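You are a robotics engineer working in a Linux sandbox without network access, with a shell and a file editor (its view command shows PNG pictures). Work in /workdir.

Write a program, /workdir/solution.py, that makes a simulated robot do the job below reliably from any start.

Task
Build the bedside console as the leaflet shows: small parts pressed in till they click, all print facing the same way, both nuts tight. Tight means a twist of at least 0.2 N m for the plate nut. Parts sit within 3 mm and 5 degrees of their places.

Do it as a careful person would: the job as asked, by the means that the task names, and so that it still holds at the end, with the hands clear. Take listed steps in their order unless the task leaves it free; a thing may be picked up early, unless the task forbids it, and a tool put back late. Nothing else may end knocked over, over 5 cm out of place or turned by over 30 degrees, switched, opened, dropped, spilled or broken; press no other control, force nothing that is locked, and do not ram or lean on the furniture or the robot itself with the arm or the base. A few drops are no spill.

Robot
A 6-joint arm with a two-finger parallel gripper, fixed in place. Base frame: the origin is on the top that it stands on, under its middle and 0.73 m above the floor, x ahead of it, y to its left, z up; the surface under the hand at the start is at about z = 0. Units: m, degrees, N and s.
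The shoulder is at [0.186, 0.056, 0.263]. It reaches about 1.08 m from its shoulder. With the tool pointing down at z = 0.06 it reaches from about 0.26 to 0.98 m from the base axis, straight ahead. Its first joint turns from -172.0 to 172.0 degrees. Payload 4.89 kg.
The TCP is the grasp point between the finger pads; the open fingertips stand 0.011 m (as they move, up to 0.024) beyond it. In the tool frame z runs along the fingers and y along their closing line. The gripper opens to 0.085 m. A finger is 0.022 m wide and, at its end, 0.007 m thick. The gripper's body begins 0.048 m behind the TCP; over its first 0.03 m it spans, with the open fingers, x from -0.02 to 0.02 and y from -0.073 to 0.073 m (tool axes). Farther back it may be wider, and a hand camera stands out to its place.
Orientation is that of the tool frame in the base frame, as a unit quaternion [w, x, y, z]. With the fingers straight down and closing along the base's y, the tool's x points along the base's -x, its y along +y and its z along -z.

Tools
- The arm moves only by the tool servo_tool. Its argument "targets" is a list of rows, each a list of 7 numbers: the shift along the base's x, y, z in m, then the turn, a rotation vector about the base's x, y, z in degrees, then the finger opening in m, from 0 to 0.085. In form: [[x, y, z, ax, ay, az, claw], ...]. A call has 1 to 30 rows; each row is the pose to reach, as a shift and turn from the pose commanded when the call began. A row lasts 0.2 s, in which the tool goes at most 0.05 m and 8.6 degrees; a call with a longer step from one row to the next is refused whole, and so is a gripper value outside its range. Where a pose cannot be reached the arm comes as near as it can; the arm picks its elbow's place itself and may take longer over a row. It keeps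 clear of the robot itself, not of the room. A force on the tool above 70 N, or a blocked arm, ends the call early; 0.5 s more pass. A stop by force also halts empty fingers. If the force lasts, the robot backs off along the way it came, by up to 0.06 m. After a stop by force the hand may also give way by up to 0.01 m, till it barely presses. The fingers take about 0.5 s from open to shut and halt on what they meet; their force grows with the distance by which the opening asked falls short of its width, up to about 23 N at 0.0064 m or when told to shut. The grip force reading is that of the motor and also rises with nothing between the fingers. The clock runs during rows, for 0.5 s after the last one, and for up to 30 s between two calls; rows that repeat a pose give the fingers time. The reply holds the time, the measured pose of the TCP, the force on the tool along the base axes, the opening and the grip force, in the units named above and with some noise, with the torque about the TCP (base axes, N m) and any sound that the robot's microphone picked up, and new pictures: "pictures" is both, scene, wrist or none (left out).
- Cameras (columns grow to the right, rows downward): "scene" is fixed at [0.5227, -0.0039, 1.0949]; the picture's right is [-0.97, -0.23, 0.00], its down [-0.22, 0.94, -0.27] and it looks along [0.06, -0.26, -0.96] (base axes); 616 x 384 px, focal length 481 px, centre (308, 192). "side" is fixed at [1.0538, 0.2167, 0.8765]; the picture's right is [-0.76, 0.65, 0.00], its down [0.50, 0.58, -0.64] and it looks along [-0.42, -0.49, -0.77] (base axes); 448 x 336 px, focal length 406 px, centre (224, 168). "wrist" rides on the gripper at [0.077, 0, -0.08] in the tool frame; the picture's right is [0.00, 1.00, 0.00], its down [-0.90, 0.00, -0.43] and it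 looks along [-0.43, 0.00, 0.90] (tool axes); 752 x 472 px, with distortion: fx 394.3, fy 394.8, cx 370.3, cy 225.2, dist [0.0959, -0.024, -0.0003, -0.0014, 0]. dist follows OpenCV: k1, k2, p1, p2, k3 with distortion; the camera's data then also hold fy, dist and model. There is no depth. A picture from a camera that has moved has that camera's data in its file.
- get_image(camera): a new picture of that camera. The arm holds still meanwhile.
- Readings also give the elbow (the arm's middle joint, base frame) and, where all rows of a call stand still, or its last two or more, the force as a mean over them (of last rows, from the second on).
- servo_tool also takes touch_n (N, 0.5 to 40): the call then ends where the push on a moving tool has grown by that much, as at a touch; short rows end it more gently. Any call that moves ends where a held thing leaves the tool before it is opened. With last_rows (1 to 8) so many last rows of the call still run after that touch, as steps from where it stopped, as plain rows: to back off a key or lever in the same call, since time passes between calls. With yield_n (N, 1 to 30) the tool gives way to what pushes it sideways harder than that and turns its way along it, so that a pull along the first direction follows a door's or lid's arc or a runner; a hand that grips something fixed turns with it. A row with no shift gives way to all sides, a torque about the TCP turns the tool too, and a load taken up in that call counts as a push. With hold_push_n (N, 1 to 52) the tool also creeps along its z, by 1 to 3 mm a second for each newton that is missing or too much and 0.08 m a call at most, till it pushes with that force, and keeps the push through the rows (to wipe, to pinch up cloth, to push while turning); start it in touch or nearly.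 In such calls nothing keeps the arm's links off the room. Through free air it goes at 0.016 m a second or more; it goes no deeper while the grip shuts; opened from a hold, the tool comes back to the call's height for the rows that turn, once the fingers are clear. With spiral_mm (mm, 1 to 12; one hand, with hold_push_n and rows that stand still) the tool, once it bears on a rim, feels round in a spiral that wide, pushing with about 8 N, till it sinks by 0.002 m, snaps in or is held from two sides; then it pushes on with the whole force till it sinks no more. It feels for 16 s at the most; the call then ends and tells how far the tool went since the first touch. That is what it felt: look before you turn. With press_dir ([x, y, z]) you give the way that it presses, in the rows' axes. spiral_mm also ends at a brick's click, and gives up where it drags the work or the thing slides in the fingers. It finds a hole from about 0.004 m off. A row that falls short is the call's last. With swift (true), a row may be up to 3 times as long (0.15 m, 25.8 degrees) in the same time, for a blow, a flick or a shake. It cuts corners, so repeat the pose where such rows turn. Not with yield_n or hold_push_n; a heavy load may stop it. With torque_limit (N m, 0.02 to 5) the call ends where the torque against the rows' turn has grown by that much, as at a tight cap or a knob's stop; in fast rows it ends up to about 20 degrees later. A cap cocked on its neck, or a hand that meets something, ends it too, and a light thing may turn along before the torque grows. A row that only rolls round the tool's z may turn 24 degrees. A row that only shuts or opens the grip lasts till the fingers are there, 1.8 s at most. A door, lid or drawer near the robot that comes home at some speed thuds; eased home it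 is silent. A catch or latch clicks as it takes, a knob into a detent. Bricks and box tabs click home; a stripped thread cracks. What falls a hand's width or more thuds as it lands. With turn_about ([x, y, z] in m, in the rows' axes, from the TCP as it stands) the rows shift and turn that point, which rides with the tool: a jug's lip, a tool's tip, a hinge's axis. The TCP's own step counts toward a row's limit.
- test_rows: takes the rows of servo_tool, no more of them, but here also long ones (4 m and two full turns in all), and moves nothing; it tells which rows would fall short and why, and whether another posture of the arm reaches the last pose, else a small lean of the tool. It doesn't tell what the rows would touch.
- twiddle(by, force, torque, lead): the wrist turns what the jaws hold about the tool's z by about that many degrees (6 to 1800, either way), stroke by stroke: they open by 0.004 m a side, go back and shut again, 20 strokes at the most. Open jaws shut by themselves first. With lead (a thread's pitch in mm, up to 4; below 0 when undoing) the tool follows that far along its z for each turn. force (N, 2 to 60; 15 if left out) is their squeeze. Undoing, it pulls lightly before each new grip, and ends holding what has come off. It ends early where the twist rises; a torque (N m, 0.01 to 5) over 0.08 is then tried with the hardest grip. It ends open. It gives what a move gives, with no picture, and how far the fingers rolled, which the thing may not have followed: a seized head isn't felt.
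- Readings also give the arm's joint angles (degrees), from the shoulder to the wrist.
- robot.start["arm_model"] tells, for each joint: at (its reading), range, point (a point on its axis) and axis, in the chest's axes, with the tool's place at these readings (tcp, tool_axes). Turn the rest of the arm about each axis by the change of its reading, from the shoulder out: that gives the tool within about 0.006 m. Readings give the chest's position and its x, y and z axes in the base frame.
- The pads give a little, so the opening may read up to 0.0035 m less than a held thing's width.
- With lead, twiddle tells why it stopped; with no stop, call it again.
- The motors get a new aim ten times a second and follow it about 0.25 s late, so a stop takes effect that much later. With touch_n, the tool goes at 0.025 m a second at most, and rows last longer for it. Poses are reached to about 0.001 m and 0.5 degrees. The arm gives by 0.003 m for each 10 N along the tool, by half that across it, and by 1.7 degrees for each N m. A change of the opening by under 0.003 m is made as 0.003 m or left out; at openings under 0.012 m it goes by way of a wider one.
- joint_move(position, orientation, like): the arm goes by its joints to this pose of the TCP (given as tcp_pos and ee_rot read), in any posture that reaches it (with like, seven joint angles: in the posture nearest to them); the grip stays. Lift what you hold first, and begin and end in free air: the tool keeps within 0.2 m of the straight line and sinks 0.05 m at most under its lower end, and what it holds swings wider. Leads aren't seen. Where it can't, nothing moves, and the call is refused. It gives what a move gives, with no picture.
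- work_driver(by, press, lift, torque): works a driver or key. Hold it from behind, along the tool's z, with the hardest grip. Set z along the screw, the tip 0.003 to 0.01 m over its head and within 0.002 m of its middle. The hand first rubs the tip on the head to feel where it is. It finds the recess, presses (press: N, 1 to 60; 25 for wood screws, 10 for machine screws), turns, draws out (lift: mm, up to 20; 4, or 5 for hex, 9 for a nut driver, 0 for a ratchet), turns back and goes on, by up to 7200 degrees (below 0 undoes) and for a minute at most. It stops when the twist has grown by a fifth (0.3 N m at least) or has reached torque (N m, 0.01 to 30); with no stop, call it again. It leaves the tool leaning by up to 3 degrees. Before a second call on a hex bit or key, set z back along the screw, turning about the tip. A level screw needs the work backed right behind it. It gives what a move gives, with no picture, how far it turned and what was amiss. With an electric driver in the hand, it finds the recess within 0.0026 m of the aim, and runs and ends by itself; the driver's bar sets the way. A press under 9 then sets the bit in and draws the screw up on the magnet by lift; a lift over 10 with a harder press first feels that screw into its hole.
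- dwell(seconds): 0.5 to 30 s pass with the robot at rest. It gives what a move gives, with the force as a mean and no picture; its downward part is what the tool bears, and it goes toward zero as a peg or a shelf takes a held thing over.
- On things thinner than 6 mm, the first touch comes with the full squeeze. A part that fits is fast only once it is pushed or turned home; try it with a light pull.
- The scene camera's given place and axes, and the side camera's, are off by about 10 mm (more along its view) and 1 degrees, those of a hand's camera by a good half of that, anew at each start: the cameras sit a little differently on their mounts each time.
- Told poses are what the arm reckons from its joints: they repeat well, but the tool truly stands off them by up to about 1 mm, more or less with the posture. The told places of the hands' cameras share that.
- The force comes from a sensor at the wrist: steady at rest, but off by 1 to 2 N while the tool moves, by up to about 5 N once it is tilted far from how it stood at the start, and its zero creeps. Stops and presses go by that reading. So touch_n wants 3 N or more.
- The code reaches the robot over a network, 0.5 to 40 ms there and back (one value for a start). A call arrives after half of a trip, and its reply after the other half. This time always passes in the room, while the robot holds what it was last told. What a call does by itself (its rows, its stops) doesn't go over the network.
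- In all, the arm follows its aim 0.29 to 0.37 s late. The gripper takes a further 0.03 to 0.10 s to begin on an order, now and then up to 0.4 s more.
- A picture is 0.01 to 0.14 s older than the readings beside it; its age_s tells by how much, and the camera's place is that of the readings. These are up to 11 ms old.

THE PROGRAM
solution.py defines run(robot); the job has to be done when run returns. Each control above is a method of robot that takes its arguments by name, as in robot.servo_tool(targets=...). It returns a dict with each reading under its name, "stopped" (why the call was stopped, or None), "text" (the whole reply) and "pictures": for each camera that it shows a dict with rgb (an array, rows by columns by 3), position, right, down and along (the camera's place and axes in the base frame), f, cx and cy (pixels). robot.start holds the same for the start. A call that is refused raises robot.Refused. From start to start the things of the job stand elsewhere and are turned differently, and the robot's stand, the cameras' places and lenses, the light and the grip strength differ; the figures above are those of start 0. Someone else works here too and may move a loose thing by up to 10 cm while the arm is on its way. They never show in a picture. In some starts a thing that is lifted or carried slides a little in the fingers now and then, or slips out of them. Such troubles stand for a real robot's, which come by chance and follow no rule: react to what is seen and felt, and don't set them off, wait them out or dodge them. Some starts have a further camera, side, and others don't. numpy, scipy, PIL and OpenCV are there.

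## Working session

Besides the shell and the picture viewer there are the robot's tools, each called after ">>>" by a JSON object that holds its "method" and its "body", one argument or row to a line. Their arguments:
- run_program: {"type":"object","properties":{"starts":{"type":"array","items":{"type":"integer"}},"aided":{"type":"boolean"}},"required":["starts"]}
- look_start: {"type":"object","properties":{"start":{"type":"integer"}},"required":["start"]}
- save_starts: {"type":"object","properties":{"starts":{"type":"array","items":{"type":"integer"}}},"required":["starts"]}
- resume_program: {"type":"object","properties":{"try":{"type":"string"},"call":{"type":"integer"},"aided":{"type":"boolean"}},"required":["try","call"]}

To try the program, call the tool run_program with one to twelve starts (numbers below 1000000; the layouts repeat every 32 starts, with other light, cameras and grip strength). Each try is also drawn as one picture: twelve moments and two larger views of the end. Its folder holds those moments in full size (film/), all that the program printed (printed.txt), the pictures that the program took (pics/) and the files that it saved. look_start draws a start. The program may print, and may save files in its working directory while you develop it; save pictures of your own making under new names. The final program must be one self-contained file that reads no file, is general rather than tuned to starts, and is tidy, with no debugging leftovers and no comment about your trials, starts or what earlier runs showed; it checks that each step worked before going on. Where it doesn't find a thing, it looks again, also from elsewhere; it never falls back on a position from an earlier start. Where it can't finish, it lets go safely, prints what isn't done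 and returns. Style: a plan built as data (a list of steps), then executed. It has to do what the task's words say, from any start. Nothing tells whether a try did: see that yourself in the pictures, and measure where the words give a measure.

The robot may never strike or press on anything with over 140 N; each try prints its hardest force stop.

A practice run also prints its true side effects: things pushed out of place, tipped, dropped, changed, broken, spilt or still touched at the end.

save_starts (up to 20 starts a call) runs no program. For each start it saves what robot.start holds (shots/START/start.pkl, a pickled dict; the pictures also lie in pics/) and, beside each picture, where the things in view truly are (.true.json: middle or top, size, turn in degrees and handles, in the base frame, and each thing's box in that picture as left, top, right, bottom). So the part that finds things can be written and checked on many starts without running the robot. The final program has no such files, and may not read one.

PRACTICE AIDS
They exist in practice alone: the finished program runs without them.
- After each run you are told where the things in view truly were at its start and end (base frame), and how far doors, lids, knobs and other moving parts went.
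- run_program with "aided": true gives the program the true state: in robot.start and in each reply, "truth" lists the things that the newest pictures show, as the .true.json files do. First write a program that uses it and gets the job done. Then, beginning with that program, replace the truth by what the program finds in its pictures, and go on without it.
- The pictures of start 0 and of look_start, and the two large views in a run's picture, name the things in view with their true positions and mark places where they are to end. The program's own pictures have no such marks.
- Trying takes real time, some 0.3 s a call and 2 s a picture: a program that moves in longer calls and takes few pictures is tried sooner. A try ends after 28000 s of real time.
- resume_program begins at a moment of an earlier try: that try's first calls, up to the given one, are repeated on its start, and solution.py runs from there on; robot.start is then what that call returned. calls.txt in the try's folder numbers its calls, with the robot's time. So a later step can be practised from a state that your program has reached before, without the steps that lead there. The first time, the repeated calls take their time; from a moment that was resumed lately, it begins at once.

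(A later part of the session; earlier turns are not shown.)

```bash
cd /workdir; cat src/a_head.py src/b_kit.py src/c_camera.py
```

```text
"""Builds the bedside console: small parts, surround, face plate, dimmer cap and nuts.

The hand camera is calibrated on the chassis, the loose parts are found by fitting edge
models to its pictures, and the steps of PLAN are then carried out and checked one by one.
Poses are 4x4 matrices in metres; the kit's drawings are in millimetres.
"""
import functools
import itertools
from dataclasses import dataclass, field

import cv2
import numpy as np
from scipy.spatial.transform import Rotation

MM = 1e-3


class Failure(Exception):
    """The job cannot go on; the text says why."""


class Trouble(Failure):
    """Something did not work out, but may be tried again."""


# ---------------------------------------------------------------- poses

def frame(x=0.0, y=0.0, z=0.0, yaw=0.0):
    """A shift, and a turn about the vertical in degrees."""
    c, s = np.cos(np.radians(yaw)), np.sin(np.radians(yaw))
    return np.array([[c, -s, 0, x], [s, c, 0, y], [0, 0, 1, z], [0, 0, 0, 1.0]])


def twist(six):
    """The pose of a shift and a rotation vector in radians."""
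    pose = np.eye(4)
    pose[:3, :3] = cv2.Rodrigues(np.array(six[3:], float))[0]
    pose[:3, 3] = six[:3]
    return pose


def pitched(degrees):
    return twist([0, 0, 0, 0, np.radians(degrees), 0])


def rolled(degrees):
    return twist([0, 0, 0, np.radians(degrees), 0, 0])


def inverse(pose):
    result = np.eye(4)
    result[:3, :3] = pose[:3, :3].T
    result[:3, 3] = -pose[:3, :3].T @ pose[:3, 3]
    return result


def apply(pose, points):
    return np.asarray(points) @ pose[:3, :3].T + pose[:3, 3]


def raised(pose, height):
    return frame(z=height) @ pose


def turn_between(a, b):
    """The rotation vector in degrees, about the base axes, that takes pose a to pose b."""
    return np.degrees(cv2.Rodrigues(b[:3, :3] @ a[:3, :3].T)[0].ravel())


def distance(a, b):
    return np.linalg.norm(a[:3, 3] - b[:3, 3])


def yaw_of(pose):
    return np.degrees(np.arctan2(pose[1, 0], pose[0, 0]))


def tilt_of(pose):
    """How far the pose's z axis is from pointing up, in degrees."""
    return np.degrees(np.arccos(np.clip(pose[2, 2], -1, 1)))


def wrap(degrees):
    return (degrees + 180) % 360 - 180


def unit(vectors):
    return vectors / (np.linalg.norm(vectors, axis=-1, keepdims=True) + 1e-12)


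def box(x0, x1, y0, y1, z0, z1):
    """A box given in millimetres, as its pose and half sizes."""
    low, high = np.array([x0, y0, z0]) * MM, np.array([x1, y1, z1]) * MM
    return frame(*(low + high) / 2), (high - low) / 2


def placed(pose, boxes):
    return [(pose @ own, half) for own, half in boxes]


def in_boxes(boxes, points):
    """The points in each box's own axes, and the boxes' half sizes."""
    poses = np.array([pose for pose, _ in boxes])
    halves = np.array([half for _, half in boxes])
    return (points[None] - poses[:, None, :3, 3]) @ poses[:, :3, :3], halves[:, None]


def clearance(balls, boxes):
    """The least gap between balls (rows of x, y, z, radius) and boxes."""
    if not boxes:
        return np.inf
    local, half = in_boxes(boxes, balls[:, :3])
    out = np.abs(local) - half
    gaps = np.linalg.norm(np.maximum(out, 0), axis=2) + np.minimum(out.max(2), 0)
    return (gaps - balls[:, 3]).min()


def hidden(points, eye, boxes):
    """Which points have a box between them and the eye."""
    if not boxes or not len(points):
        return np.zeros(len(points), bool)
    start, half = in_boxes(boxes, points + 2.5 * MM * unit(eye - points))
    ray = in_boxes(boxes, eye[None])[0] - start + 1e-12
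    first, second = (-half - start) / ray, (half - start) / ray
    enter, leave = np.minimum(first, second).max(2), np.maximum(first, second).min(2)
    return ((enter < leave) & (leave > 0) & (enter < 1)).any(0)


# ---------------------------------------------------------------- the kit

# An edge model has a row for each sample: its place, the edge's direction, the normals of the
# two faces that meet there, the way to its brighter side if known, and whether it shows only
# as an outline.
PLACE, ALONG, FACE_A, FACE_B, BRIGHT, OUTLINE = (
    slice(0, 3), slice(3, 6), slice(6, 9), slice(9, 12), slice(12, 15), 15)
NORMAL, COLOUR = slice(3, 6), slice(6, 9)   # the same for a colour sample, after its place
UP = np.array([0.0, 0.0, 1.0])


def edge(start, end, face_a, face_b, step, bright=(0, 0, 0), outline=False):
    length = np.linalg.norm(end - start)
    count = max(1, int(length / step))
    return [np.r_[(start + (end - start) * (k + 1) / (count + 1)) * MM, (end - start) / length,
                  face_a, face_b, bright, outline] for k in range(count)]


def oblong(width, depth, z, x=0.0, y=0.0):
    return np.array([[x + u * width / 2, y + v * depth / 2, z]
                     for u, v in ((-1, -1), (1, -1), (1, 1), (-1, 1))])


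def circle(diameter, z, step=15):
    angles = np.radians(np.arange(0, 360, step))
    return np.c_[diameter / 2 * np.cos(angles), diameter / 2 * np.sin(angles), np.full(len(angles), z)]


def loft(rings, step=3.0):
    """The edges of a solid through these rings, from the lowest up."""
    count = len(rings[0])
    sides = [unit(np.cross(np.roll(low, -1, 0) - low, high - low))
             for low, high in zip(rings, rings[1:])]
    faces = [np.tile(-UP, (count, 1))] + sides + [np.tile(UP, (count, 1))]
    rows = []
    for level, ring in enumerate(rings):
        for k in range(count):
            rows += edge(ring[k - 1], ring[k], faces[level][k - 1], faces[level + 1][k - 1], step)
            if level < len(sides) and rings[level + 1][k, 2] - ring[k, 2] > step:
                rows += edge(ring[k], rings[level + 1][k], sides[level][k - 1], sides[level][k],
                             step, outline=count > 4)
    return rows


def rim(ring, step, facing=0, bright=0):
    """A level ring of edges. It shows where its outer (facing 1) or inner (-1) wall does, or
    from anywhere above (0), and is brighter outside (bright 1) or inside (-1)."""
    rows = []
    for start, end in zip(np.roll(ring, 1, 0), ring):
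        out = unit(np.cross(end - start, UP))
        face = unit(facing * out - 0.08 * UP) if facing else UP
        rows += edge(start, end, face, face, step, bright * out)
    return rows


def edges_at(pose, edges):
    """An edge model brought to a pose."""
    turned = edges[:, :OUTLINE].reshape(-1, 5, 3) @ pose[:3, :3].T
    turned[:, 0] += pose[:3, 3]
    return np.c_[turned.reshape(-1, OUTLINE), edges[:, OUTLINE]]


def walls(width, depth, thickness, z0, z1, x=0.0, y=0.0):
    """Four boxes round an opening."""
    x0, x1, y0, y1 = x - width / 2, x + width / 2, y - depth / 2, y + depth / 2
    return [box(x0 - thickness, x1 + thickness, y0 - thickness, y0, z0, z1),
            box(x0 - thickness, x1 + thickness, y1, y1 + thickness, z0, z1),
            box(x0 - thickness, x0, y0, y1, z0, z1), box(x1, x1 + thickness, y0, y1, z0, z1)]


def spots(ring, normal, colour):
    """Colour samples on a level face, as rows of place, normal and colour."""
    middle = ring.mean(0)
    places = (ring + np.roll(ring, 1, 0)) / 2 if len(ring) == 4 else ring[len(ring) // 8::len(ring) // 4]
    return [np.r_[(0.6 * place + 0.4 * middle) * MM, normal, colour]
            for place in (middle, *places, *ring[::len(ring) // 4])]


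def solid(colour, *rings):
    """A piece of a part: its edges, its colour samples and its bounds."""
    low, high = max(zip(rings, rings[1:]), key=lambda pair: (pair[1] - pair[0])[:, 2].max())
    skin = spots(rings[0], -UP, colour) + spots(rings[-1], UP, colour)
    for k in range(0, len(low), 1 if len(low) == 4 else 2):
        normal = unit(np.cross(low[k] - low[k - 1], high[k] - low[k]))
        for u, v in itertools.product((0.25, 0.75) if len(low) == 4 else (0.5,), (0.3, 0.7)):
            level = (1 - v) * low + v * high
            skin.append(np.r_[(u * level[k] + (1 - u) * level[k - 1]) * MM, normal, colour])
    return loft(rings), skin, np.vstack(rings)


def mark(colour, ring, bright=0):
    """A flat piece on top of a part."""
    return rim(ring, 3, 0, bright), spots(ring, UP, colour), ring


def housing(colour, width, depth, top):
    """A block that is bevelled at both ends."""
    return solid(colour, oblong(width - 1.7, depth - 1.7, 0), oblong(width, depth, 1.5),
                 oblong(width, depth, top - 1.5), oblong(width - 1.7, depth - 1.7, top))


def rails(colour, edges, ring):
    """The only piece of a large part: these edges, and colour samples along a ring on its top."""
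    return edges, [np.r_[row[PLACE], UP, colour] for row in rim(ring, 8)], ring


@dataclass(eq=False)
class Kind:
    """A kind of part. Its own axes: x as its print reads, z up from the middle of its foot.
    Colours are given with the room's as (1, 1, 1)."""
    name: str
    size: tuple             # width, depth and height in mm
    top: float              # height of its top face in mm
    grip: float             # height of the fingertips in mm
    colour: tuple           # as seen from straight above
    pieces: list            # later ones cover the earlier
    symmetry: int = 360     # turns by this many degrees change nothing; 0 for a round part
    label: tuple = None     # x, y, width and depth of some print, and the axis across its strokes
    boxes: list = None

    def __post_init__(self):
        width, depth, height = self.size
        self.large = width > 100
        self.edges = np.vstack([edges for edges, _, _ in self.pieces])
        self.skin = np.zeros((0, 9))
        for _, skin, bounds in self.pieces:
            places = self.skin[:, PLACE] / MM
            covered = ((places > bounds.min(0) - 1) & (places < bounds.max(0) + 1)).all(1)
            self.skin = np.vstack([self.skin[~covered], skin])
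        self.skin = self.skin[(self.skin[:, NORMAL] @ UP > -0.9) | (self.skin[:, PLACE] @ UP < MM)]
        self.boxes = self.boxes or [box(-width / 2, width / 2, -depth / 2, depth / 2, 0, height)]
        self.centre = np.array([0, 0, self.top / 2 * MM])
        self.hull = self.edges[:, PLACE]

    def rests(self):
        """The part lying flat over the origin: upright, on each of its sides, and upside down."""
        for turn in (np.eye(4), pitched(90), pitched(-90), rolled(90), rolled(-90), rolled(180)):
            x, y, _ = apply(turn, self.centre)
            yield frame(-x, -y, -apply(turn, self.hull)[:, 2].min()) @ turn


def switch(name, colour):
    rocker = oblong(17, 26, 32.3, 0, 3.6)
    return Kind(name, (22, 36, 38), 33, 12, 1.15 * np.array(colour) + 0.1,
                [housing(colour, 22, 36, 32.3), mark(PALE, oblong(19.4, 7, 32.5, 0, -13)),
                 solid(colour, rocker, rocker + np.outer([0.7, 0.7, 5.4, 5.4], UP))],
                label=(0, -13.5, 13, 3.5, 0),
                boxes=[box(-11, 11, -18, 18, 0, 32.3), box(-8.5, 8.5, 0, 17, 32.3, 37.7)])


PALE, DARK, BRASS = (1.0, 1.04, 1.14), (0.17, 0.18, 0.2), (0.7, 0.58, 0.25)
TEAK, GILT = (0.77, 0.5, 0.25), (0.95, 0.9, 0.5)
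DECK, RIM_TOP, STUD_TOP, STUD_X = 16.0, 24.3, 57.0, 126.5
SOCKETS = {  # x, y, width and depth on the chassis, and the colour of the socket's floor
    "clock module": (-83, 35, 60, 32, (60, 62, 70)),
    "charging module": (-32, 35, 22, 32, (170, 175, 175)),
    "block battery": (12, 35, 46, 26, (165, 150, 35)),
    "left relay": (56, 35, 19, 28, (165, 100, 45)),
    "right relay": (85, 35, 19, 28, (165, 100, 45)),
    "white switch": (-101, -33, 22, 36, (170, 175, 185)),
    "blue switch": (-65, -33, 22, 36, (35, 70, 160)),
    "red switch": (-29, -33, 22, 36, (150, 35, 40)),
    "green switch": (7, -33, 22, 36, (35, 125, 70)),
    "dimmer module": (54, -33, 36, 36, (170, 175, 175)),
    "fuse": (100, -33, 19, 9, (90, 45, 130)),
}
WINDOWS = [SOCKETS[name][:4] for name in SOCKETS if name.endswith(("module", "switch"))]

CHASSIS_EDGES = np.array(
    rim(oblong(298.3, 135, DECK), 12, -1, 1)
    + [row for x, y, w, d, _ in SOCKETS.values()
       for row in rim(oblong(w + 6.6, d + 6.6, DECK, x, y), 6, 1, 1)
       + rim(oblong(w + 3.7, d + 3.7, RIM_TOP, x, y), 6, -1, 1)
       + rim(oblong(w + 1.3, d + 1.3, DECK, x, y), 6, -1, -1)])
SOCKET_WALLS = [wall for x, y, w, d, _ in SOCKETS.values()
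                for wall in walls(w + 1.3, d + 1.3, 2.6, DECK, RIM_TOP, x, y)]
CHASSIS_BOXES = [box(-150, 150, -68, 68, 0, DECK), box(-119, 116, -55, 55, DECK, RIM_TOP)] + [
    box(x - 4, x + 4, -4, 4, DECK, STUD_TOP) for x in (-STUD_X, STUD_X)]

FUSE = Kind("fuse", (19, 9, 23), 22.5, 10, (0.88, 0.56, 1.2),
            [solid((0.6, 0.6, 0.6), oblong(18.4, 8.6, 0), oblong(18.4, 8.6, 8)),
             solid((0.6, 0.33, 0.8), oblong(18.8, 9, 8), oblong(18.8, 9, 21.5), oblong(17.4, 7.6, 22.6))],
            180)
BATTERY = Kind("block battery", (46, 26, 18), 17.3, 10, (1.28, 1.09, 0.35),
               [housing((1.0, 0.85, 0.28), 46, 25.8, 17.3)], label=(-7.5, 0, 6, 12, 1))
RELAY = Kind("relay", (19, 28, 24), 23.5, 10, (1.2, 0.7, 0.28),
             [solid(DARK, oblong(17.2, 26.2, 0), oblong(18.8, 27.8, 1.5), oblong(18.8, 27.8, 5.4)),
              solid((0.9, 0.5, 0.18), oblong(17.6, 26.6, 5.4), oblong(17.4, 26.4, 23.3))], 180)
CLOCK = Kind("clock module", (60, 32, 36), 35, 12, (0.65, 0.73, 0.72),
             [housing((0.22, 0.24, 0.27), 60, 32, 35.1),
              mark((0.65, 0.73, 0.7), oblong(50.8, 19.5, 35.4, 0, 2.5), -1)], label=(0, -12, 34, 3, 0))
CHARGER = Kind("charging module", (22, 32, 36), 35, 12, PALE,
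               [housing(PALE, 22, 32, 35.2), mark(DARK, oblong(13, 5.5, 35.3, 0, 9), 1),
                mark(DARK, oblong(13, 5.5, 35.3), 1)], label=(0, 9, 8, 9, 1))
DIMMER = Kind("dimmer module", (36, 36, 44), 32.5, 12, (1.3, 1.35, 1.6),
              [housing(PALE, 36, 36, 32.5),
               solid((0.85, 0.85, 0.9), circle(5.8, 32.5, step=45), circle(5.6, 43.2, step=45))],
              90, boxes=[box(-18, 18, -18, 18, 0, 32.5), box(-3, 3, -3, 3, 32.5, 44)])
WHITE = switch("white switch", PALE)
BLUE = switch("blue switch", (0.28, 0.5, 1.1))
RED = switch("red switch", (0.9, 0.3, 0.33))
GREEN = switch("green switch", (0.3, 0.7, 0.45))
CAP = Kind("dimmer cap", (30, 30, 17), 16.5, 4, (1.15, 1.02, 0.6),
           [solid(DARK, circle(30, 0), circle(30, 14), circle(26.5, 16.5)),
            mark((1.05, 0.9, 0.5), circle(20.6, 16.8), -1)], 0)
NUT = Kind("plate nut", (27, 27, 20), 15, 3, (0.85, 0.73, 0.37),
           [solid(BRASS, circle(26, 0), circle(26, 14)), solid(BRASS, circle(21, 14), circle(18.2, 17.5))], 0)
SURROUND = Kind("teak surround", (300, 136, 26), 25, 14, TEAK,
                [rails(TEAK, loft([oblong(300.3, 136.2, 0), oblong(300.3, 136.2, 25.3)], 10)
                       + rim(oblong(281.4, 117, 25.3), 10) + rim(oblong(281.4, 117, 0), 10, -1),
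                       oblong(290.5, 126.5, 25.3))],
                180, boxes=walls(281, 117, 9.5, 0, 26))
PLATE = Kind("face plate", (300, 136, 24), 3, 8, GILT,
             [rails(GILT, rim(oblong(300, 136, 3), 10)
                    + [row for x, y, w, d in WINDOWS for z, facing in ((3, 1), (0, -1))
                       for row in rim(oblong(w + 2.4, d + 2.4, z, x, y), 5, facing)],
                    oblong(280, 120, 3))],
             boxes=[box(-150, 150, -68, 68, 0, 3), box(-44, 44, -2, 6, 3, 24)])

# ---------------------------------------------------------------- pictures

def finger_length(opening):
    """How far the fingertips stand beyond the TCP."""
    return np.interp(opening, [0, 0.012, 0.025, 0.04, 0.055, 0.07, 0.085],
                     [0.0244, 0.0246, 0.0243, 0.0228, 0.0203, 0.0166, 0.011])


def finger_hulls(opening):
    """Corners, in the tool frame, of convex pieces that enclose the two fingers."""
    gap, tip = opening / 2, finger_length(opening)
    pieces = [[(0.011, gap, tip), (0.011, gap + 0.007, tip), (0.011, gap, tip - 0.038)],
              [(0.008, gap + 0.011, tip - 0.002), (0.008, gap + 0.015, tip - 0.03),
               (0.011, gap + 0.007, tip - 0.038)],
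              [(0.02, gap + 0.002, tip - 0.034), (0.02, gap + 0.02, tip - 0.03),
               (0.014, gap + 0.038, tip - 0.033), (0.014, 0.08, -0.06), (0.02, gap / 2, -0.05)]]
    return [np.array([(u * x, v * y, z) for x, y, z in piece for u in (-1, 1)])
            for piece in pieces for v in (-1, 1)]


class Shot:
    """A picture without its distortion, with its camera and the pixels that show the room."""

    def __init__(self, picture, mount=np.eye(4), tool=None, opening=None):
        self.lens = np.array([[picture["f"], 0, picture["cx"]],
                              [0, picture.get("fy", picture["f"]), picture["cy"]], [0, 0, 1]])
        rgb = np.asarray(picture["rgb"], np.uint8)
        self.size = rgb.shape[1::-1]
        maps = cv2.initUndistortRectifyMap(self.lens, np.array(picture.get("dist", [0.0] * 5)),
                                           None, self.lens, self.size, cv2.CV_32FC1)
        self.rgb = cv2.remap(rgb, *maps, cv2.INTER_CUBIC, borderMode=cv2.BORDER_REPLICATE)
        self.inside = cv2.remap(np.ones(rgb.shape[:2], np.uint8), *maps, cv2.INTER_NEAREST)
        u, _, v = np.linalg.svd(np.array([picture[k] for k in ("right", "down", "along")]).T)
        self.told = np.eye(4)
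        self.told[:3, :3], self.told[:3, 3] = u @ v, picture["position"]
        self.tool, self.opening = tool, opening
        self.remount(mount)

    def remount(self, mount):
        """Sets how the camera truly stands off its told pose."""
        self.pose = self.told @ mount
        self.eye = self.pose[:3, 3]
        free = self.inside.copy()
        if self.tool is not None:
            for hull in finger_hulls(self.opening):
                corners = self.project(apply(self.tool, hull)).round().astype(np.int32)
                cv2.fillConvexPoly(free, cv2.convexHull(corners), 0)
        self.free = cv2.erode(free, np.ones((7, 7), np.uint8), borderValue=0)

    def pixels(self, points):
        """Where points given in the camera's axes fall."""
        flat = points[..., :2] / np.maximum(points[..., 2:], 0.01)
        return flat * self.lens[[0, 1], [0, 1]] + self.lens[:2, 2]

    def project(self, points):
        return self.pixels(apply(inverse(self.pose), points))

    def cells(self, pixels):
        """Rows and columns of the nearest pixels within the picture."""
        return tuple(np.clip(pixels[..., k] + 0.5, 0, self.size[k] - 1).astype(int) for k in (1, 0))

    def shows(self, pixels):
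        return self.free[self.cells(pixels)] > 0

    def sees(self, points, cover):
        return self.shows(self.project(points)) & ~hidden(points, self.eye, cover)

    def plan(self, pose, half, pitch):
        """The picture laid on the plane z = 0 of a pose, within these half sizes, with rows
        along its y and columns along its x, and the cells that it covers."""
        size = tuple(2 * int(round(h / pitch)) + 1 for h in half)
        cells = np.array([[pitch, 0, -pitch * (size[0] // 2)], [0, pitch, -pitch * (size[1] // 2)],
                          [0, 0, 0], [0, 0, 1]])
        to_pixels = self.lens @ (inverse(self.pose) @ pose)[:3] @ cells
        blur = 0.4 * pitch * self.lens[0, 0] / max(abs(apply(inverse(pose), self.eye)[2]), 0.05)
        rgb = cv2.GaussianBlur(self.rgb, (0, 0), blur) if blur > 0.5 else self.rgb
        image = cv2.warpPerspective(rgb, to_pixels, size, flags=cv2.INTER_LINEAR
                                    | cv2.WARP_INVERSE_MAP, borderMode=cv2.BORDER_REPLICATE)
        covered = cv2.warpPerspective(self.free, to_pixels, size, flags=cv2.WARP_INVERSE_MAP) > 0
        ahead = (to_pixels[2, 0] * np.arange(size[0]) + to_pixels[2, 2]
                 + to_pixels[2, 1] * np.arange(size[1])[:, None]) > 0
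        return image, covered & ahead

    def match(self, edges, to_camera, reach, cover):
        """Seeks each visible edge sample within `reach` pixels, across its direction."""
        eye = inverse(to_camera)[:3, 3]
        sight = eye - edges[:, PLACE]
        a, b = ((edges[:, face] * sight).sum(1) > 0 for face in (FACE_A, FACE_B))
        edges = edges[np.where(edges[:, OUTLINE] > 0, a ^ b, a | b)]
        edges = edges[self.shows(self.pixels(apply(to_camera, edges[:, PLACE])))]
        edges = edges[~hidden(edges[:, PLACE], eye, cover)]
        if not len(edges):
            return Matches(self, np.zeros((0, 3)), np.zeros((0, 2)), np.zeros((0, 2)), np.zeros(0))
        at, ahead, bright = (self.pixels(apply(to_camera, edges[:, PLACE] + MM * shift))
                             for shift in (0, edges[:, ALONG], edges[:, BRIGHT]))
        along = unit(ahead - at)
        across = along[:, ::-1] * [-1, 1]
        steps = np.arange(-reach - 1, reach + 1.01, 0.5)
        line = at[:, None] + steps[:, None] * across[:, None]
        profile = sum(np.sqrt(cv2.remap(self.rgb, (line + k * along[:, None]).astype(np.float32),
                                        None, cv2.INTER_CUBIC).astype(np.float32))
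                      for k in (-2, -1, 0, 1, 2)) / 5
        change = profile[:, 2:] - profile[:, :-2]
        slope = np.linalg.norm(change, axis=2)
        slope *= change.sum(2) * ((bright - at) * across).sum(1)[:, None] >= 0
        left, middle, right = slope[:, :-2], slope[:, 1:-1], slope[:, 2:]
        steps = steps[2:-2]
        merit = ((middle >= left) & (middle > right)) * middle / (middle + 1.0) * np.exp(
            -(steps / reach) ** 2)
        best = np.arange(len(edges)), merit.argmax(1)
        left, middle, right = left[best], middle[best], right[best]
        offset = steps[best[1]] + 0.25 * (left - right) / np.minimum(left - 2 * middle + right, -1e-6)
        strength = (merit[best] > 0) * middle ** 2 / (middle ** 2 + 0.3 ** 2)
        return Matches(self, edges[:, PLACE], at + np.clip(offset, -reach, reach)[:, None] * across,
                       across, strength)


@dataclass
class Matches:
    """Model points and the edges found for them in one shot."""
    shot: Shot
    points: np.ndarray
    found: np.ndarray
    across: np.ndarray
    strength: np.ndarray

    def misses(self, to_camera):
        return ((self.shot.pixels(apply(to_camera, self.points)) - self.found) * self.across).sum(1)


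def adjust(matches, to_cameras, values, spread, tolerance):
    """Robust least squares: the values, each expected within its spread of zero, for which
    the model-to-camera poses to_cameras(values) best explain the matches."""
    def misses(trial):
        return np.concatenate([m.misses(pose) for m, pose in zip(matches, to_cameras(trial))])

    strength = np.concatenate([m.strength for m in matches])
    free = np.flatnonzero(spread)
    scale = np.eye(len(values))[free] * np.asarray(spread)[free, None]
    now = misses(values)
    slopes = np.array([(misses(values + 0.01 * row) - now) / 0.01 for row in scale]).T
    prior, step = values[free] / np.asarray(spread)[free], np.zeros(len(free))
    for _ in range(6):
        weight = strength / (1 + ((now + slopes @ step) / tolerance) ** 2)
        step = -np.linalg.solve((slopes.T * weight) @ slopes + np.eye(len(free)),
                                (slopes.T * weight) @ now + prior)
    return values + step @ scale


def support(matches, to_cameras, tolerance=1.0):
    """The share of the visible samples that lie on an edge, and how many are visible."""
    good = np.concatenate([m.strength * np.exp(-0.5 * (m.misses(pose) / tolerance) ** 2)
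                           for m, pose in zip(matches, to_cameras)])
    return good.sum() / (len(good) + 3), len(good)


IN_PLANE = np.array([0.01, 0.01, 0, 0, 0, 0.2])     # how far a fit may shift and turn a thing
FREE = np.array([0.01, 0.01, 0.01, 0.2, 0.2, 0.2])


def fit(edges, guess, shots, own=(), others=(), spread=IN_PLANE, reaches=(6, 4, 3, 2, 2)):
    """The pose near a guess at which an edge model fits the shots, its support and how many of
    its samples show. `own` boxes move with the model and `others` stand in the room;
    both may hide edges."""
    def moved(values):
        return pivot @ twist(values) @ inverse(pivot) @ guess

    def to_cameras(values):
        pose = moved(values)
        return [inverse(shot.pose) @ pose for shot in shots]

    values, pivot = np.zeros(6), frame(*apply(guess, edges[:, PLACE].mean(0)))
    cover = list(own) + placed(inverse(guess), others)
    for reach in reaches:
        matches = [shot.match(edges, pose, reach, cover)
                   for shot, pose in zip(shots, to_cameras(values))]
        values = adjust(matches, to_cameras, values, spread, max(0.5, reach / 3))
    return (moved(values), *support(matches, to_cameras(values)))


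# ---------------------------------------------------------------- finding the chassis

def tints(rgb):
    """Colour features that change little with the light."""
    red, green, blue = np.moveaxis(np.log(np.asarray(rgb, np.float32) + 12), -1, 0)
    return np.stack([red - green, blue - green, 0.4 * (red + green + blue) / 3], axis=-1)


def chassis_pattern(pitch):
    image = np.full((161, 321, 3), (150, 155, 160), np.uint8)
    image[12:149, 10:311] = (80, 90, 108)
    for x, y, width, depth, colour in SOCKETS.values():
        for border, shade in ((3, 35), (-1, colour)):
            u, v = width // 2 + border, depth // 2 + border
            image[80 + y - v:81 + y + v, 160 + x - u:161 + x + u] = shade
    step = int(round(pitch / MM))
    return tints(cv2.GaussianBlur(image, (0, 0), step / 2)[::step, ::step])


def spot_chassis(shot, near, radius, turns, pitch):
    """Where, round a pose, a shot looks most like the empty chassis: likeness and pose."""
    pattern = chassis_pattern(pitch)
    best = (-1.0, near)
    for turn in turns:
        axes = near @ frame(yaw=turn)
        image, covered = shot.plan(raised(axes, 0.018), (radius + 0.16, radius + 0.08), pitch)
        image[~covered] = np.median(shot.rgb, axis=(0, 1))
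        likeness = cv2.matchTemplate(tints(image), pattern, cv2.TM_CCOEFF_NORMED)
        _, peak, _, (u, v) = cv2.minMaxLoc(likeness)
        if peak > best[0]:
            rows, columns = likeness.shape
            best = (peak, axes @ frame((u - columns // 2) * pitch, (v - rows // 2) * pitch))
    return best


def calibrate(shots, sightings):
    """The chassis's pose and the hand camera's mount from several shots of the chassis and
    its rough pose in each, and the support that these have."""
    guess = sightings[0]

    def to_cameras(values):
        chassis, mount = guess @ twist(values[:6]), twist(values[6:])
        return [inverse(shot.told @ mount) @ chassis for shot in shots]

    spread = np.array([0.03, 0.03, 0.001, 0, 0, 0.1] + [0.007] * 3 + [0.012] * 3)
    corners = np.repeat(oblong(120, 50, DECK + 3) * MM, 2, axis=0)
    matches = [Matches(shot, corners, shot.project(apply(pose, corners)), np.tile(np.eye(2), (4, 1)),
                       np.ones(8)) for shot, pose in zip(shots, sightings)]
    values = np.zeros(12)
    for tolerance in (30, 5):
        values = adjust(matches, to_cameras, values, spread, tolerance)
    for reach in (7, 5, 4, 3, 2, 2, 2):
        matches = [shot.match(CHASSIS_EDGES, pose, reach, SOCKET_WALLS)
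                   for shot, pose in zip(shots, to_cameras(values))]
        values = adjust(matches, to_cameras, values, spread, max(0.5, reach / 4))
    return guess @ twist(values[:6]), twist(values[6:]), support(matches, to_cameras(values))[0]
```

```bash
cd /workdir; cat src/d_arm.py
```

```text
# ---------------------------------------------------------------- the arm's shape and reach

FIRST_JOINT = np.array([0.06, 0.0, 0.263])
UPPER_ARM, FOREARM = 0.425, 0.392
STAND_BOXES = [box(-110, 160, -215, 135, 55, 105), box(-110, -30, -210, -130, 0, 1000)] + [
    (frame(FIRST_JOINT[0], yaw=turn) @ pose, half) for turn in (0, 45, 90, 135)
    for pose, half in (box(-80, 80, -33, 33, 105, 150), box(-66, 66, -27, 27, 150, 330))]


def tool_pose(point, yaw, lean=0.0, side=0.0):
    """The tool at a point, pointing down with its camera on the side opposite `yaw`, then
    tipped toward `yaw` and sideways."""
    return frame(*point, yaw) @ rolled(side) @ pitched(180 - lean)


def heading(tool):
    return np.degrees(np.arctan2(-tool[0, 1], tool[1, 1]))


def bearing(pose):
    """Direction in degrees and distance of a pose from the first joint."""
    x, y = pose[:2, 3] - FIRST_JOINT[:2]
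    return np.degrees(np.arctan2(y, x)), np.hypot(x, y)


def posture(tool):
    """The first and the last joint's angles and balls round the links; None if out of reach."""
    wrist = tool[:3, 3] - 0.242 * tool[:3, 2]
    x, y, _ = wrist - FIRST_JOINT
    if np.hypot(x, y) < 0.15:
        return None
    swing = np.arctan2(y, x) - np.arcsin(0.134 / np.hypot(x, y))
    ahead = np.array([np.cos(swing), np.sin(swing), 0])
    left = np.array([-ahead[1], ahead[0], 0])
    pivot = unit(np.cross(left, tool[:3, 2]))
    roll = np.degrees(np.arctan2(-pivot @ tool[:3, 1], pivot @ tool[:3, 0]))
    knuckle = wrist + 0.1 * pivot
    out, up = (knuckle - FIRST_JOINT) @ ahead, knuckle[2] - FIRST_JOINT[2]
    span = np.hypot(out, up)
    if not 0.135 < span < 0.808 or out < 0 or abs(roll) > 172 or abs(swing) > np.radians(165):
        return None
    rise = np.arctan2(up, out) + np.arccos(
        (span ** 2 + UPPER_ARM ** 2 - FOREARM ** 2) / (2 * UPPER_ARM * span))
    elbow = FIRST_JOINT + UPPER_ARM * (np.cos(rise) * ahead + np.sin(rise) * UP)
    links = [(elbow + 0.138 * left, elbow - 0.01 * left, 0.065, 3),
             (elbow + 0.007 * left, knuckle - 0.127 * left, 0.048, 12),
             (knuckle - 0.145 * left, knuckle, 0.05, 5), (knuckle + 0.015 * pivot, wrist, 0.05, 4),
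             (wrist - 0.015 * tool[:3, 2], wrist + 0.1 * tool[:3, 2], 0.048, 4)]
    balls = np.vstack([np.c_[np.linspace(a, b, count), np.full(count, radius)]
                       for a, b, radius, count in links])
    return np.degrees(swing), roll, balls


@functools.lru_cache(maxsize=None)
def hand_balls(opening):
    """Balls round the fingers, their linkage, the gripper's body and the camera."""
    gap, tip = opening / 2, finger_length(opening)
    side = [(x, gap + 0.0035, tip - 0.003 - z, 0.0035)
            for x in (-0.008, -0.003, 0.003, 0.008) for z in np.arange(0, 0.034, 0.0055)]
    side += [(x, gap + 0.007 + z / 7, tip - z, 0.004)
             for x in (-0.004, 0.004) for z in np.arange(0.007, 0.034, 0.006)]
    side += [(x, gap + y, tip - 0.046, 0.012) for x in (-0.008, 0.008) for y in (0.012, 0.026)]
    side += [(0, y, -0.062, 0.018) for y in (0.01, 0.035, 0.056)]
    body = [(0, 0, z, 0.042) for z in (-0.09, -0.115, -0.14)]
    body += [(0.083, 0, -0.092, 0.024), (0.055, 0, -0.11, 0.022), (-0.045, 0, -0.09, 0.026)]
    return np.array(side + [(x, -y, z, r) for x, y, z, r in side] + body)


def balls_in(boxes):
    """Balls that fill boxes."""
    rows = []
    for pose, half in boxes:
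        radius = max(half.min(), 0.005)
        axes = [np.linspace(-max(h - radius, 0), max(h - radius, 0), int(h / max(radius, 0.01)) + 1)
                for h in half]
        rows += [(*apply(pose, point), radius) for point in itertools.product(*axes)]
    return np.array(rows)


def room_for(tool, carried, obstacles):
    """The least gap to the obstacles of the balls that the tool carries and, less a further
    allowance, of the arm; negative in a collision or out of reach."""
    arm = posture(tool)
    if arm is None:
        return -1.0
    balls = np.vstack([np.c_[apply(tool, carried[:, :3]), carried[:, 3]], arm[2] + [0, 0, 0, 0.008]])
    return min(clearance(balls, obstacles), (balls[:, 2] - balls[:, 3]).min() + 0.002)


def between(start, goal, share):
    pose = twist([0, 0, 0, *np.radians(turn_between(start, goal)) * share]) @ start
    pose[:3, 3] = start[:3, 3] + share * (goal[:3, 3] - start[:3, 3])
    return pose


def line(start, goal, pace=0.04, turn_pace=7.0):
    """Poses along the straight way to a goal, at most one pace apart."""
    turn = np.linalg.norm(turn_between(start, goal))
    count = int(max(distance(start, goal) / pace, turn / turn_pace)) + 1
    return [between(start, goal, (k + 1) / count) for k in range(count)]


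def polar(tool):
    """A tool pose as bearing, distance, height, heading, lean and sideways lean."""
    lean, side = np.degrees([np.arctan2(-tool[2, 0], -tool[2, 2]), np.arcsin(tool[2, 1])])
    return np.array([*bearing(tool), tool[2, 3], heading(tool), lean, side])


def from_polar(direction, radius, height, *angles):
    x, y, _ = FIRST_JOINT + apply(frame(yaw=direction), [radius, 0, 0])
    return tool_pose((x, y, height), *angles)


def sweep(start, goal, speed):
    """Poses on an arc round the first joint, the hand turning the way that its joint allows."""
    (swing_a, roll_a, _), (swing_b, roll_b, _) = posture(start), posture(goal)
    first = polar(start)
    change = polar(goal) - first
    turn = swing_b - swing_a - (roll_b - roll_a)
    change[3] = turn + wrap(change[3] - turn)
    length = np.linalg.norm([np.radians(change[0]) * (first[1] + max(change[1], 0)), *change[1:3]])
    count = int(max(length / 0.042, np.linalg.norm(change[3:]) / 7.0) / speed) + 1
    return [from_polar(*first + share * change) for share in np.linspace(0, 1, count + 1)[1:-1]] + [goal]


def lifted(tool, height):
    """The tool brought up to a height, drawn in or pushed out as far as its reach demands."""
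    direction, radius, z, *angles = polar(tool)
    for shift in sorted(np.arange(-0.2, 0.1, 0.01), key=abs):
        pose = from_polar(direction, radius + shift, max(z, height), *angles)
        if posture(pose):
            return pose
    return None


def route(start, goal, carried, obstacles, speed=1.0):
    """A free way between two poses over the lowest height that has one, or None."""
    least = min(0.012, room_for(start, carried, obstacles), room_for(goal, carried, obstacles))
    for height in (0.0, 0.07, 0.085, 0.1, 0.115, 0.13, 0.16, 0.2, 0.28, 0.36, 0.44):
        first, last = lifted(start, height), lifted(goal, height)
        if first is None or last is None or not posture(goal):
            continue
        across = sweep(first, last, speed)
        if any(room_for(pose, carried, obstacles) < 0.02 for pose in across):
            continue
        up, down = line(start, first, 0.04 * speed), line(last, goal, 0.03 * speed)
        if all(room_for(pose, carried, obstacles) >= least - 0.002 for pose in up[:-1] + down[:-1]):
            poses = [start] + up + across + down
            return [b for a, b in zip(poses, poses[1:]) if np.abs(a - b).max() > 1e-6] or [goal]
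    return None


# ---------------------------------------------------------------- moving the arm

class Arm:
    """Sends poses to the robot and keeps its last readings."""

    def __init__(self, robot):
        self.robot, self.sounds = robot, ""
        self.read(robot.start)
        self.aim, self.opening = self.pose, min(self.width, 0.085)

    def read(self, reply):
        self.reply = reply
        w, *axis = unit(np.array(reply["ee_rot"], float))
        turn = unit(np.array(axis)) * 2 * np.arctan2(np.linalg.norm(axis), w)
        self.pose = twist([*reply["tcp_pos"], *turn])
        self.width = reply["grip_width"]
        self.force, self.torque = np.array(reply["contact_force"]), np.array(reply["torque"])
        self.sounds += "".join(row for row in reply["text"].splitlines() if row.startswith("heard"))
        return reply

    def rows(self, poses):
        rows, last = [], np.zeros(3)
        for pose in poses:
            turn = turn_between(self.aim, pose)
            last = min(turn, turn - 360 * unit(turn), key=lambda way: np.linalg.norm(way - last))
            rows.append([*map(float, pose[:3, 3] - self.aim[:3, 3]), *map(float, last),
                         float(self.opening)])
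        return rows

    def can_reach(self, poses):
        spaced = poses[::-1][::len(poses) // 20 + 1][::-1]
        return not self.robot.test_rows(targets=self.rows(spaced)).get("would fall short")

    def send(self, poses, **options):
        """One call through these poses; tells why it stopped early, if it did."""
        reply = self.read(self.robot.servo_tool(targets=self.rows(poses), **options))
        self.aim = self.pose if reply["stopped"] else poses[-1]
        return reply["stopped"]

    def follow(self, poses):
        """Goes through free air."""
        for first in range(0, len(poses), 22):
            stopped = self.send(poses[first:first + 22])
            if stopped:
                raise Trouble(stopped)
        self.settle(poses[-1], 2 * MM, 1.0)
        if distance(self.pose, poses[-1]) > 5 * MM:
            raise Trouble("the arm fell short of its goal")

    def settle(self, goal, within=0.5 * MM, degrees=0.4):
        """Corrects the pose in free air till the readings agree with the goal."""
        for _ in range(5):
            off, turn = distance(self.pose, goal), np.linalg.norm(turn_between(self.pose, goal))
            if off < within and turn < degrees:
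                return
            far = distance(self.pose, self.aim) > 1.3 * MM
            self.aim = self.pose if far else between(self.aim, self.pose, 0.5)
            stopped = self.send(line(self.aim, goal, 0.02, 4)[:20] + [goal])
            if stopped:
                raise Trouble(stopped)

    def go(self, goal, pace=0.03):
        self.follow(line(self.aim, goal, pace))

    def feel(self, goal, force):
        """Goes gently toward a goal; tells whether something was in the way."""
        return bool(self.send(line(self.aim, goal, 0.004), touch_n=force))

    def set_fingers(self, opening):
        self.opening = min(opening, 0.085)
        self.send([self.aim])

    def push(self, force, rows=1, **options):
        """Pushes along the tool till it sinks no more, and takes the load off again."""
        self.send([self.aim] * rows, hold_push_n=force, **options)
        reached = self.pose
        if not self.reply["stopped"]:
            self.aim = reached @ frame(z=0.32 * MM * max(0.0, -self.force @ reached[:3, 2]))
            self.send(line(self.aim, reached, 0.005))

    def picture(self):
        self.send([self.aim], pictures="wrist")
        return self.reply["pictures"]["wrist"]
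```

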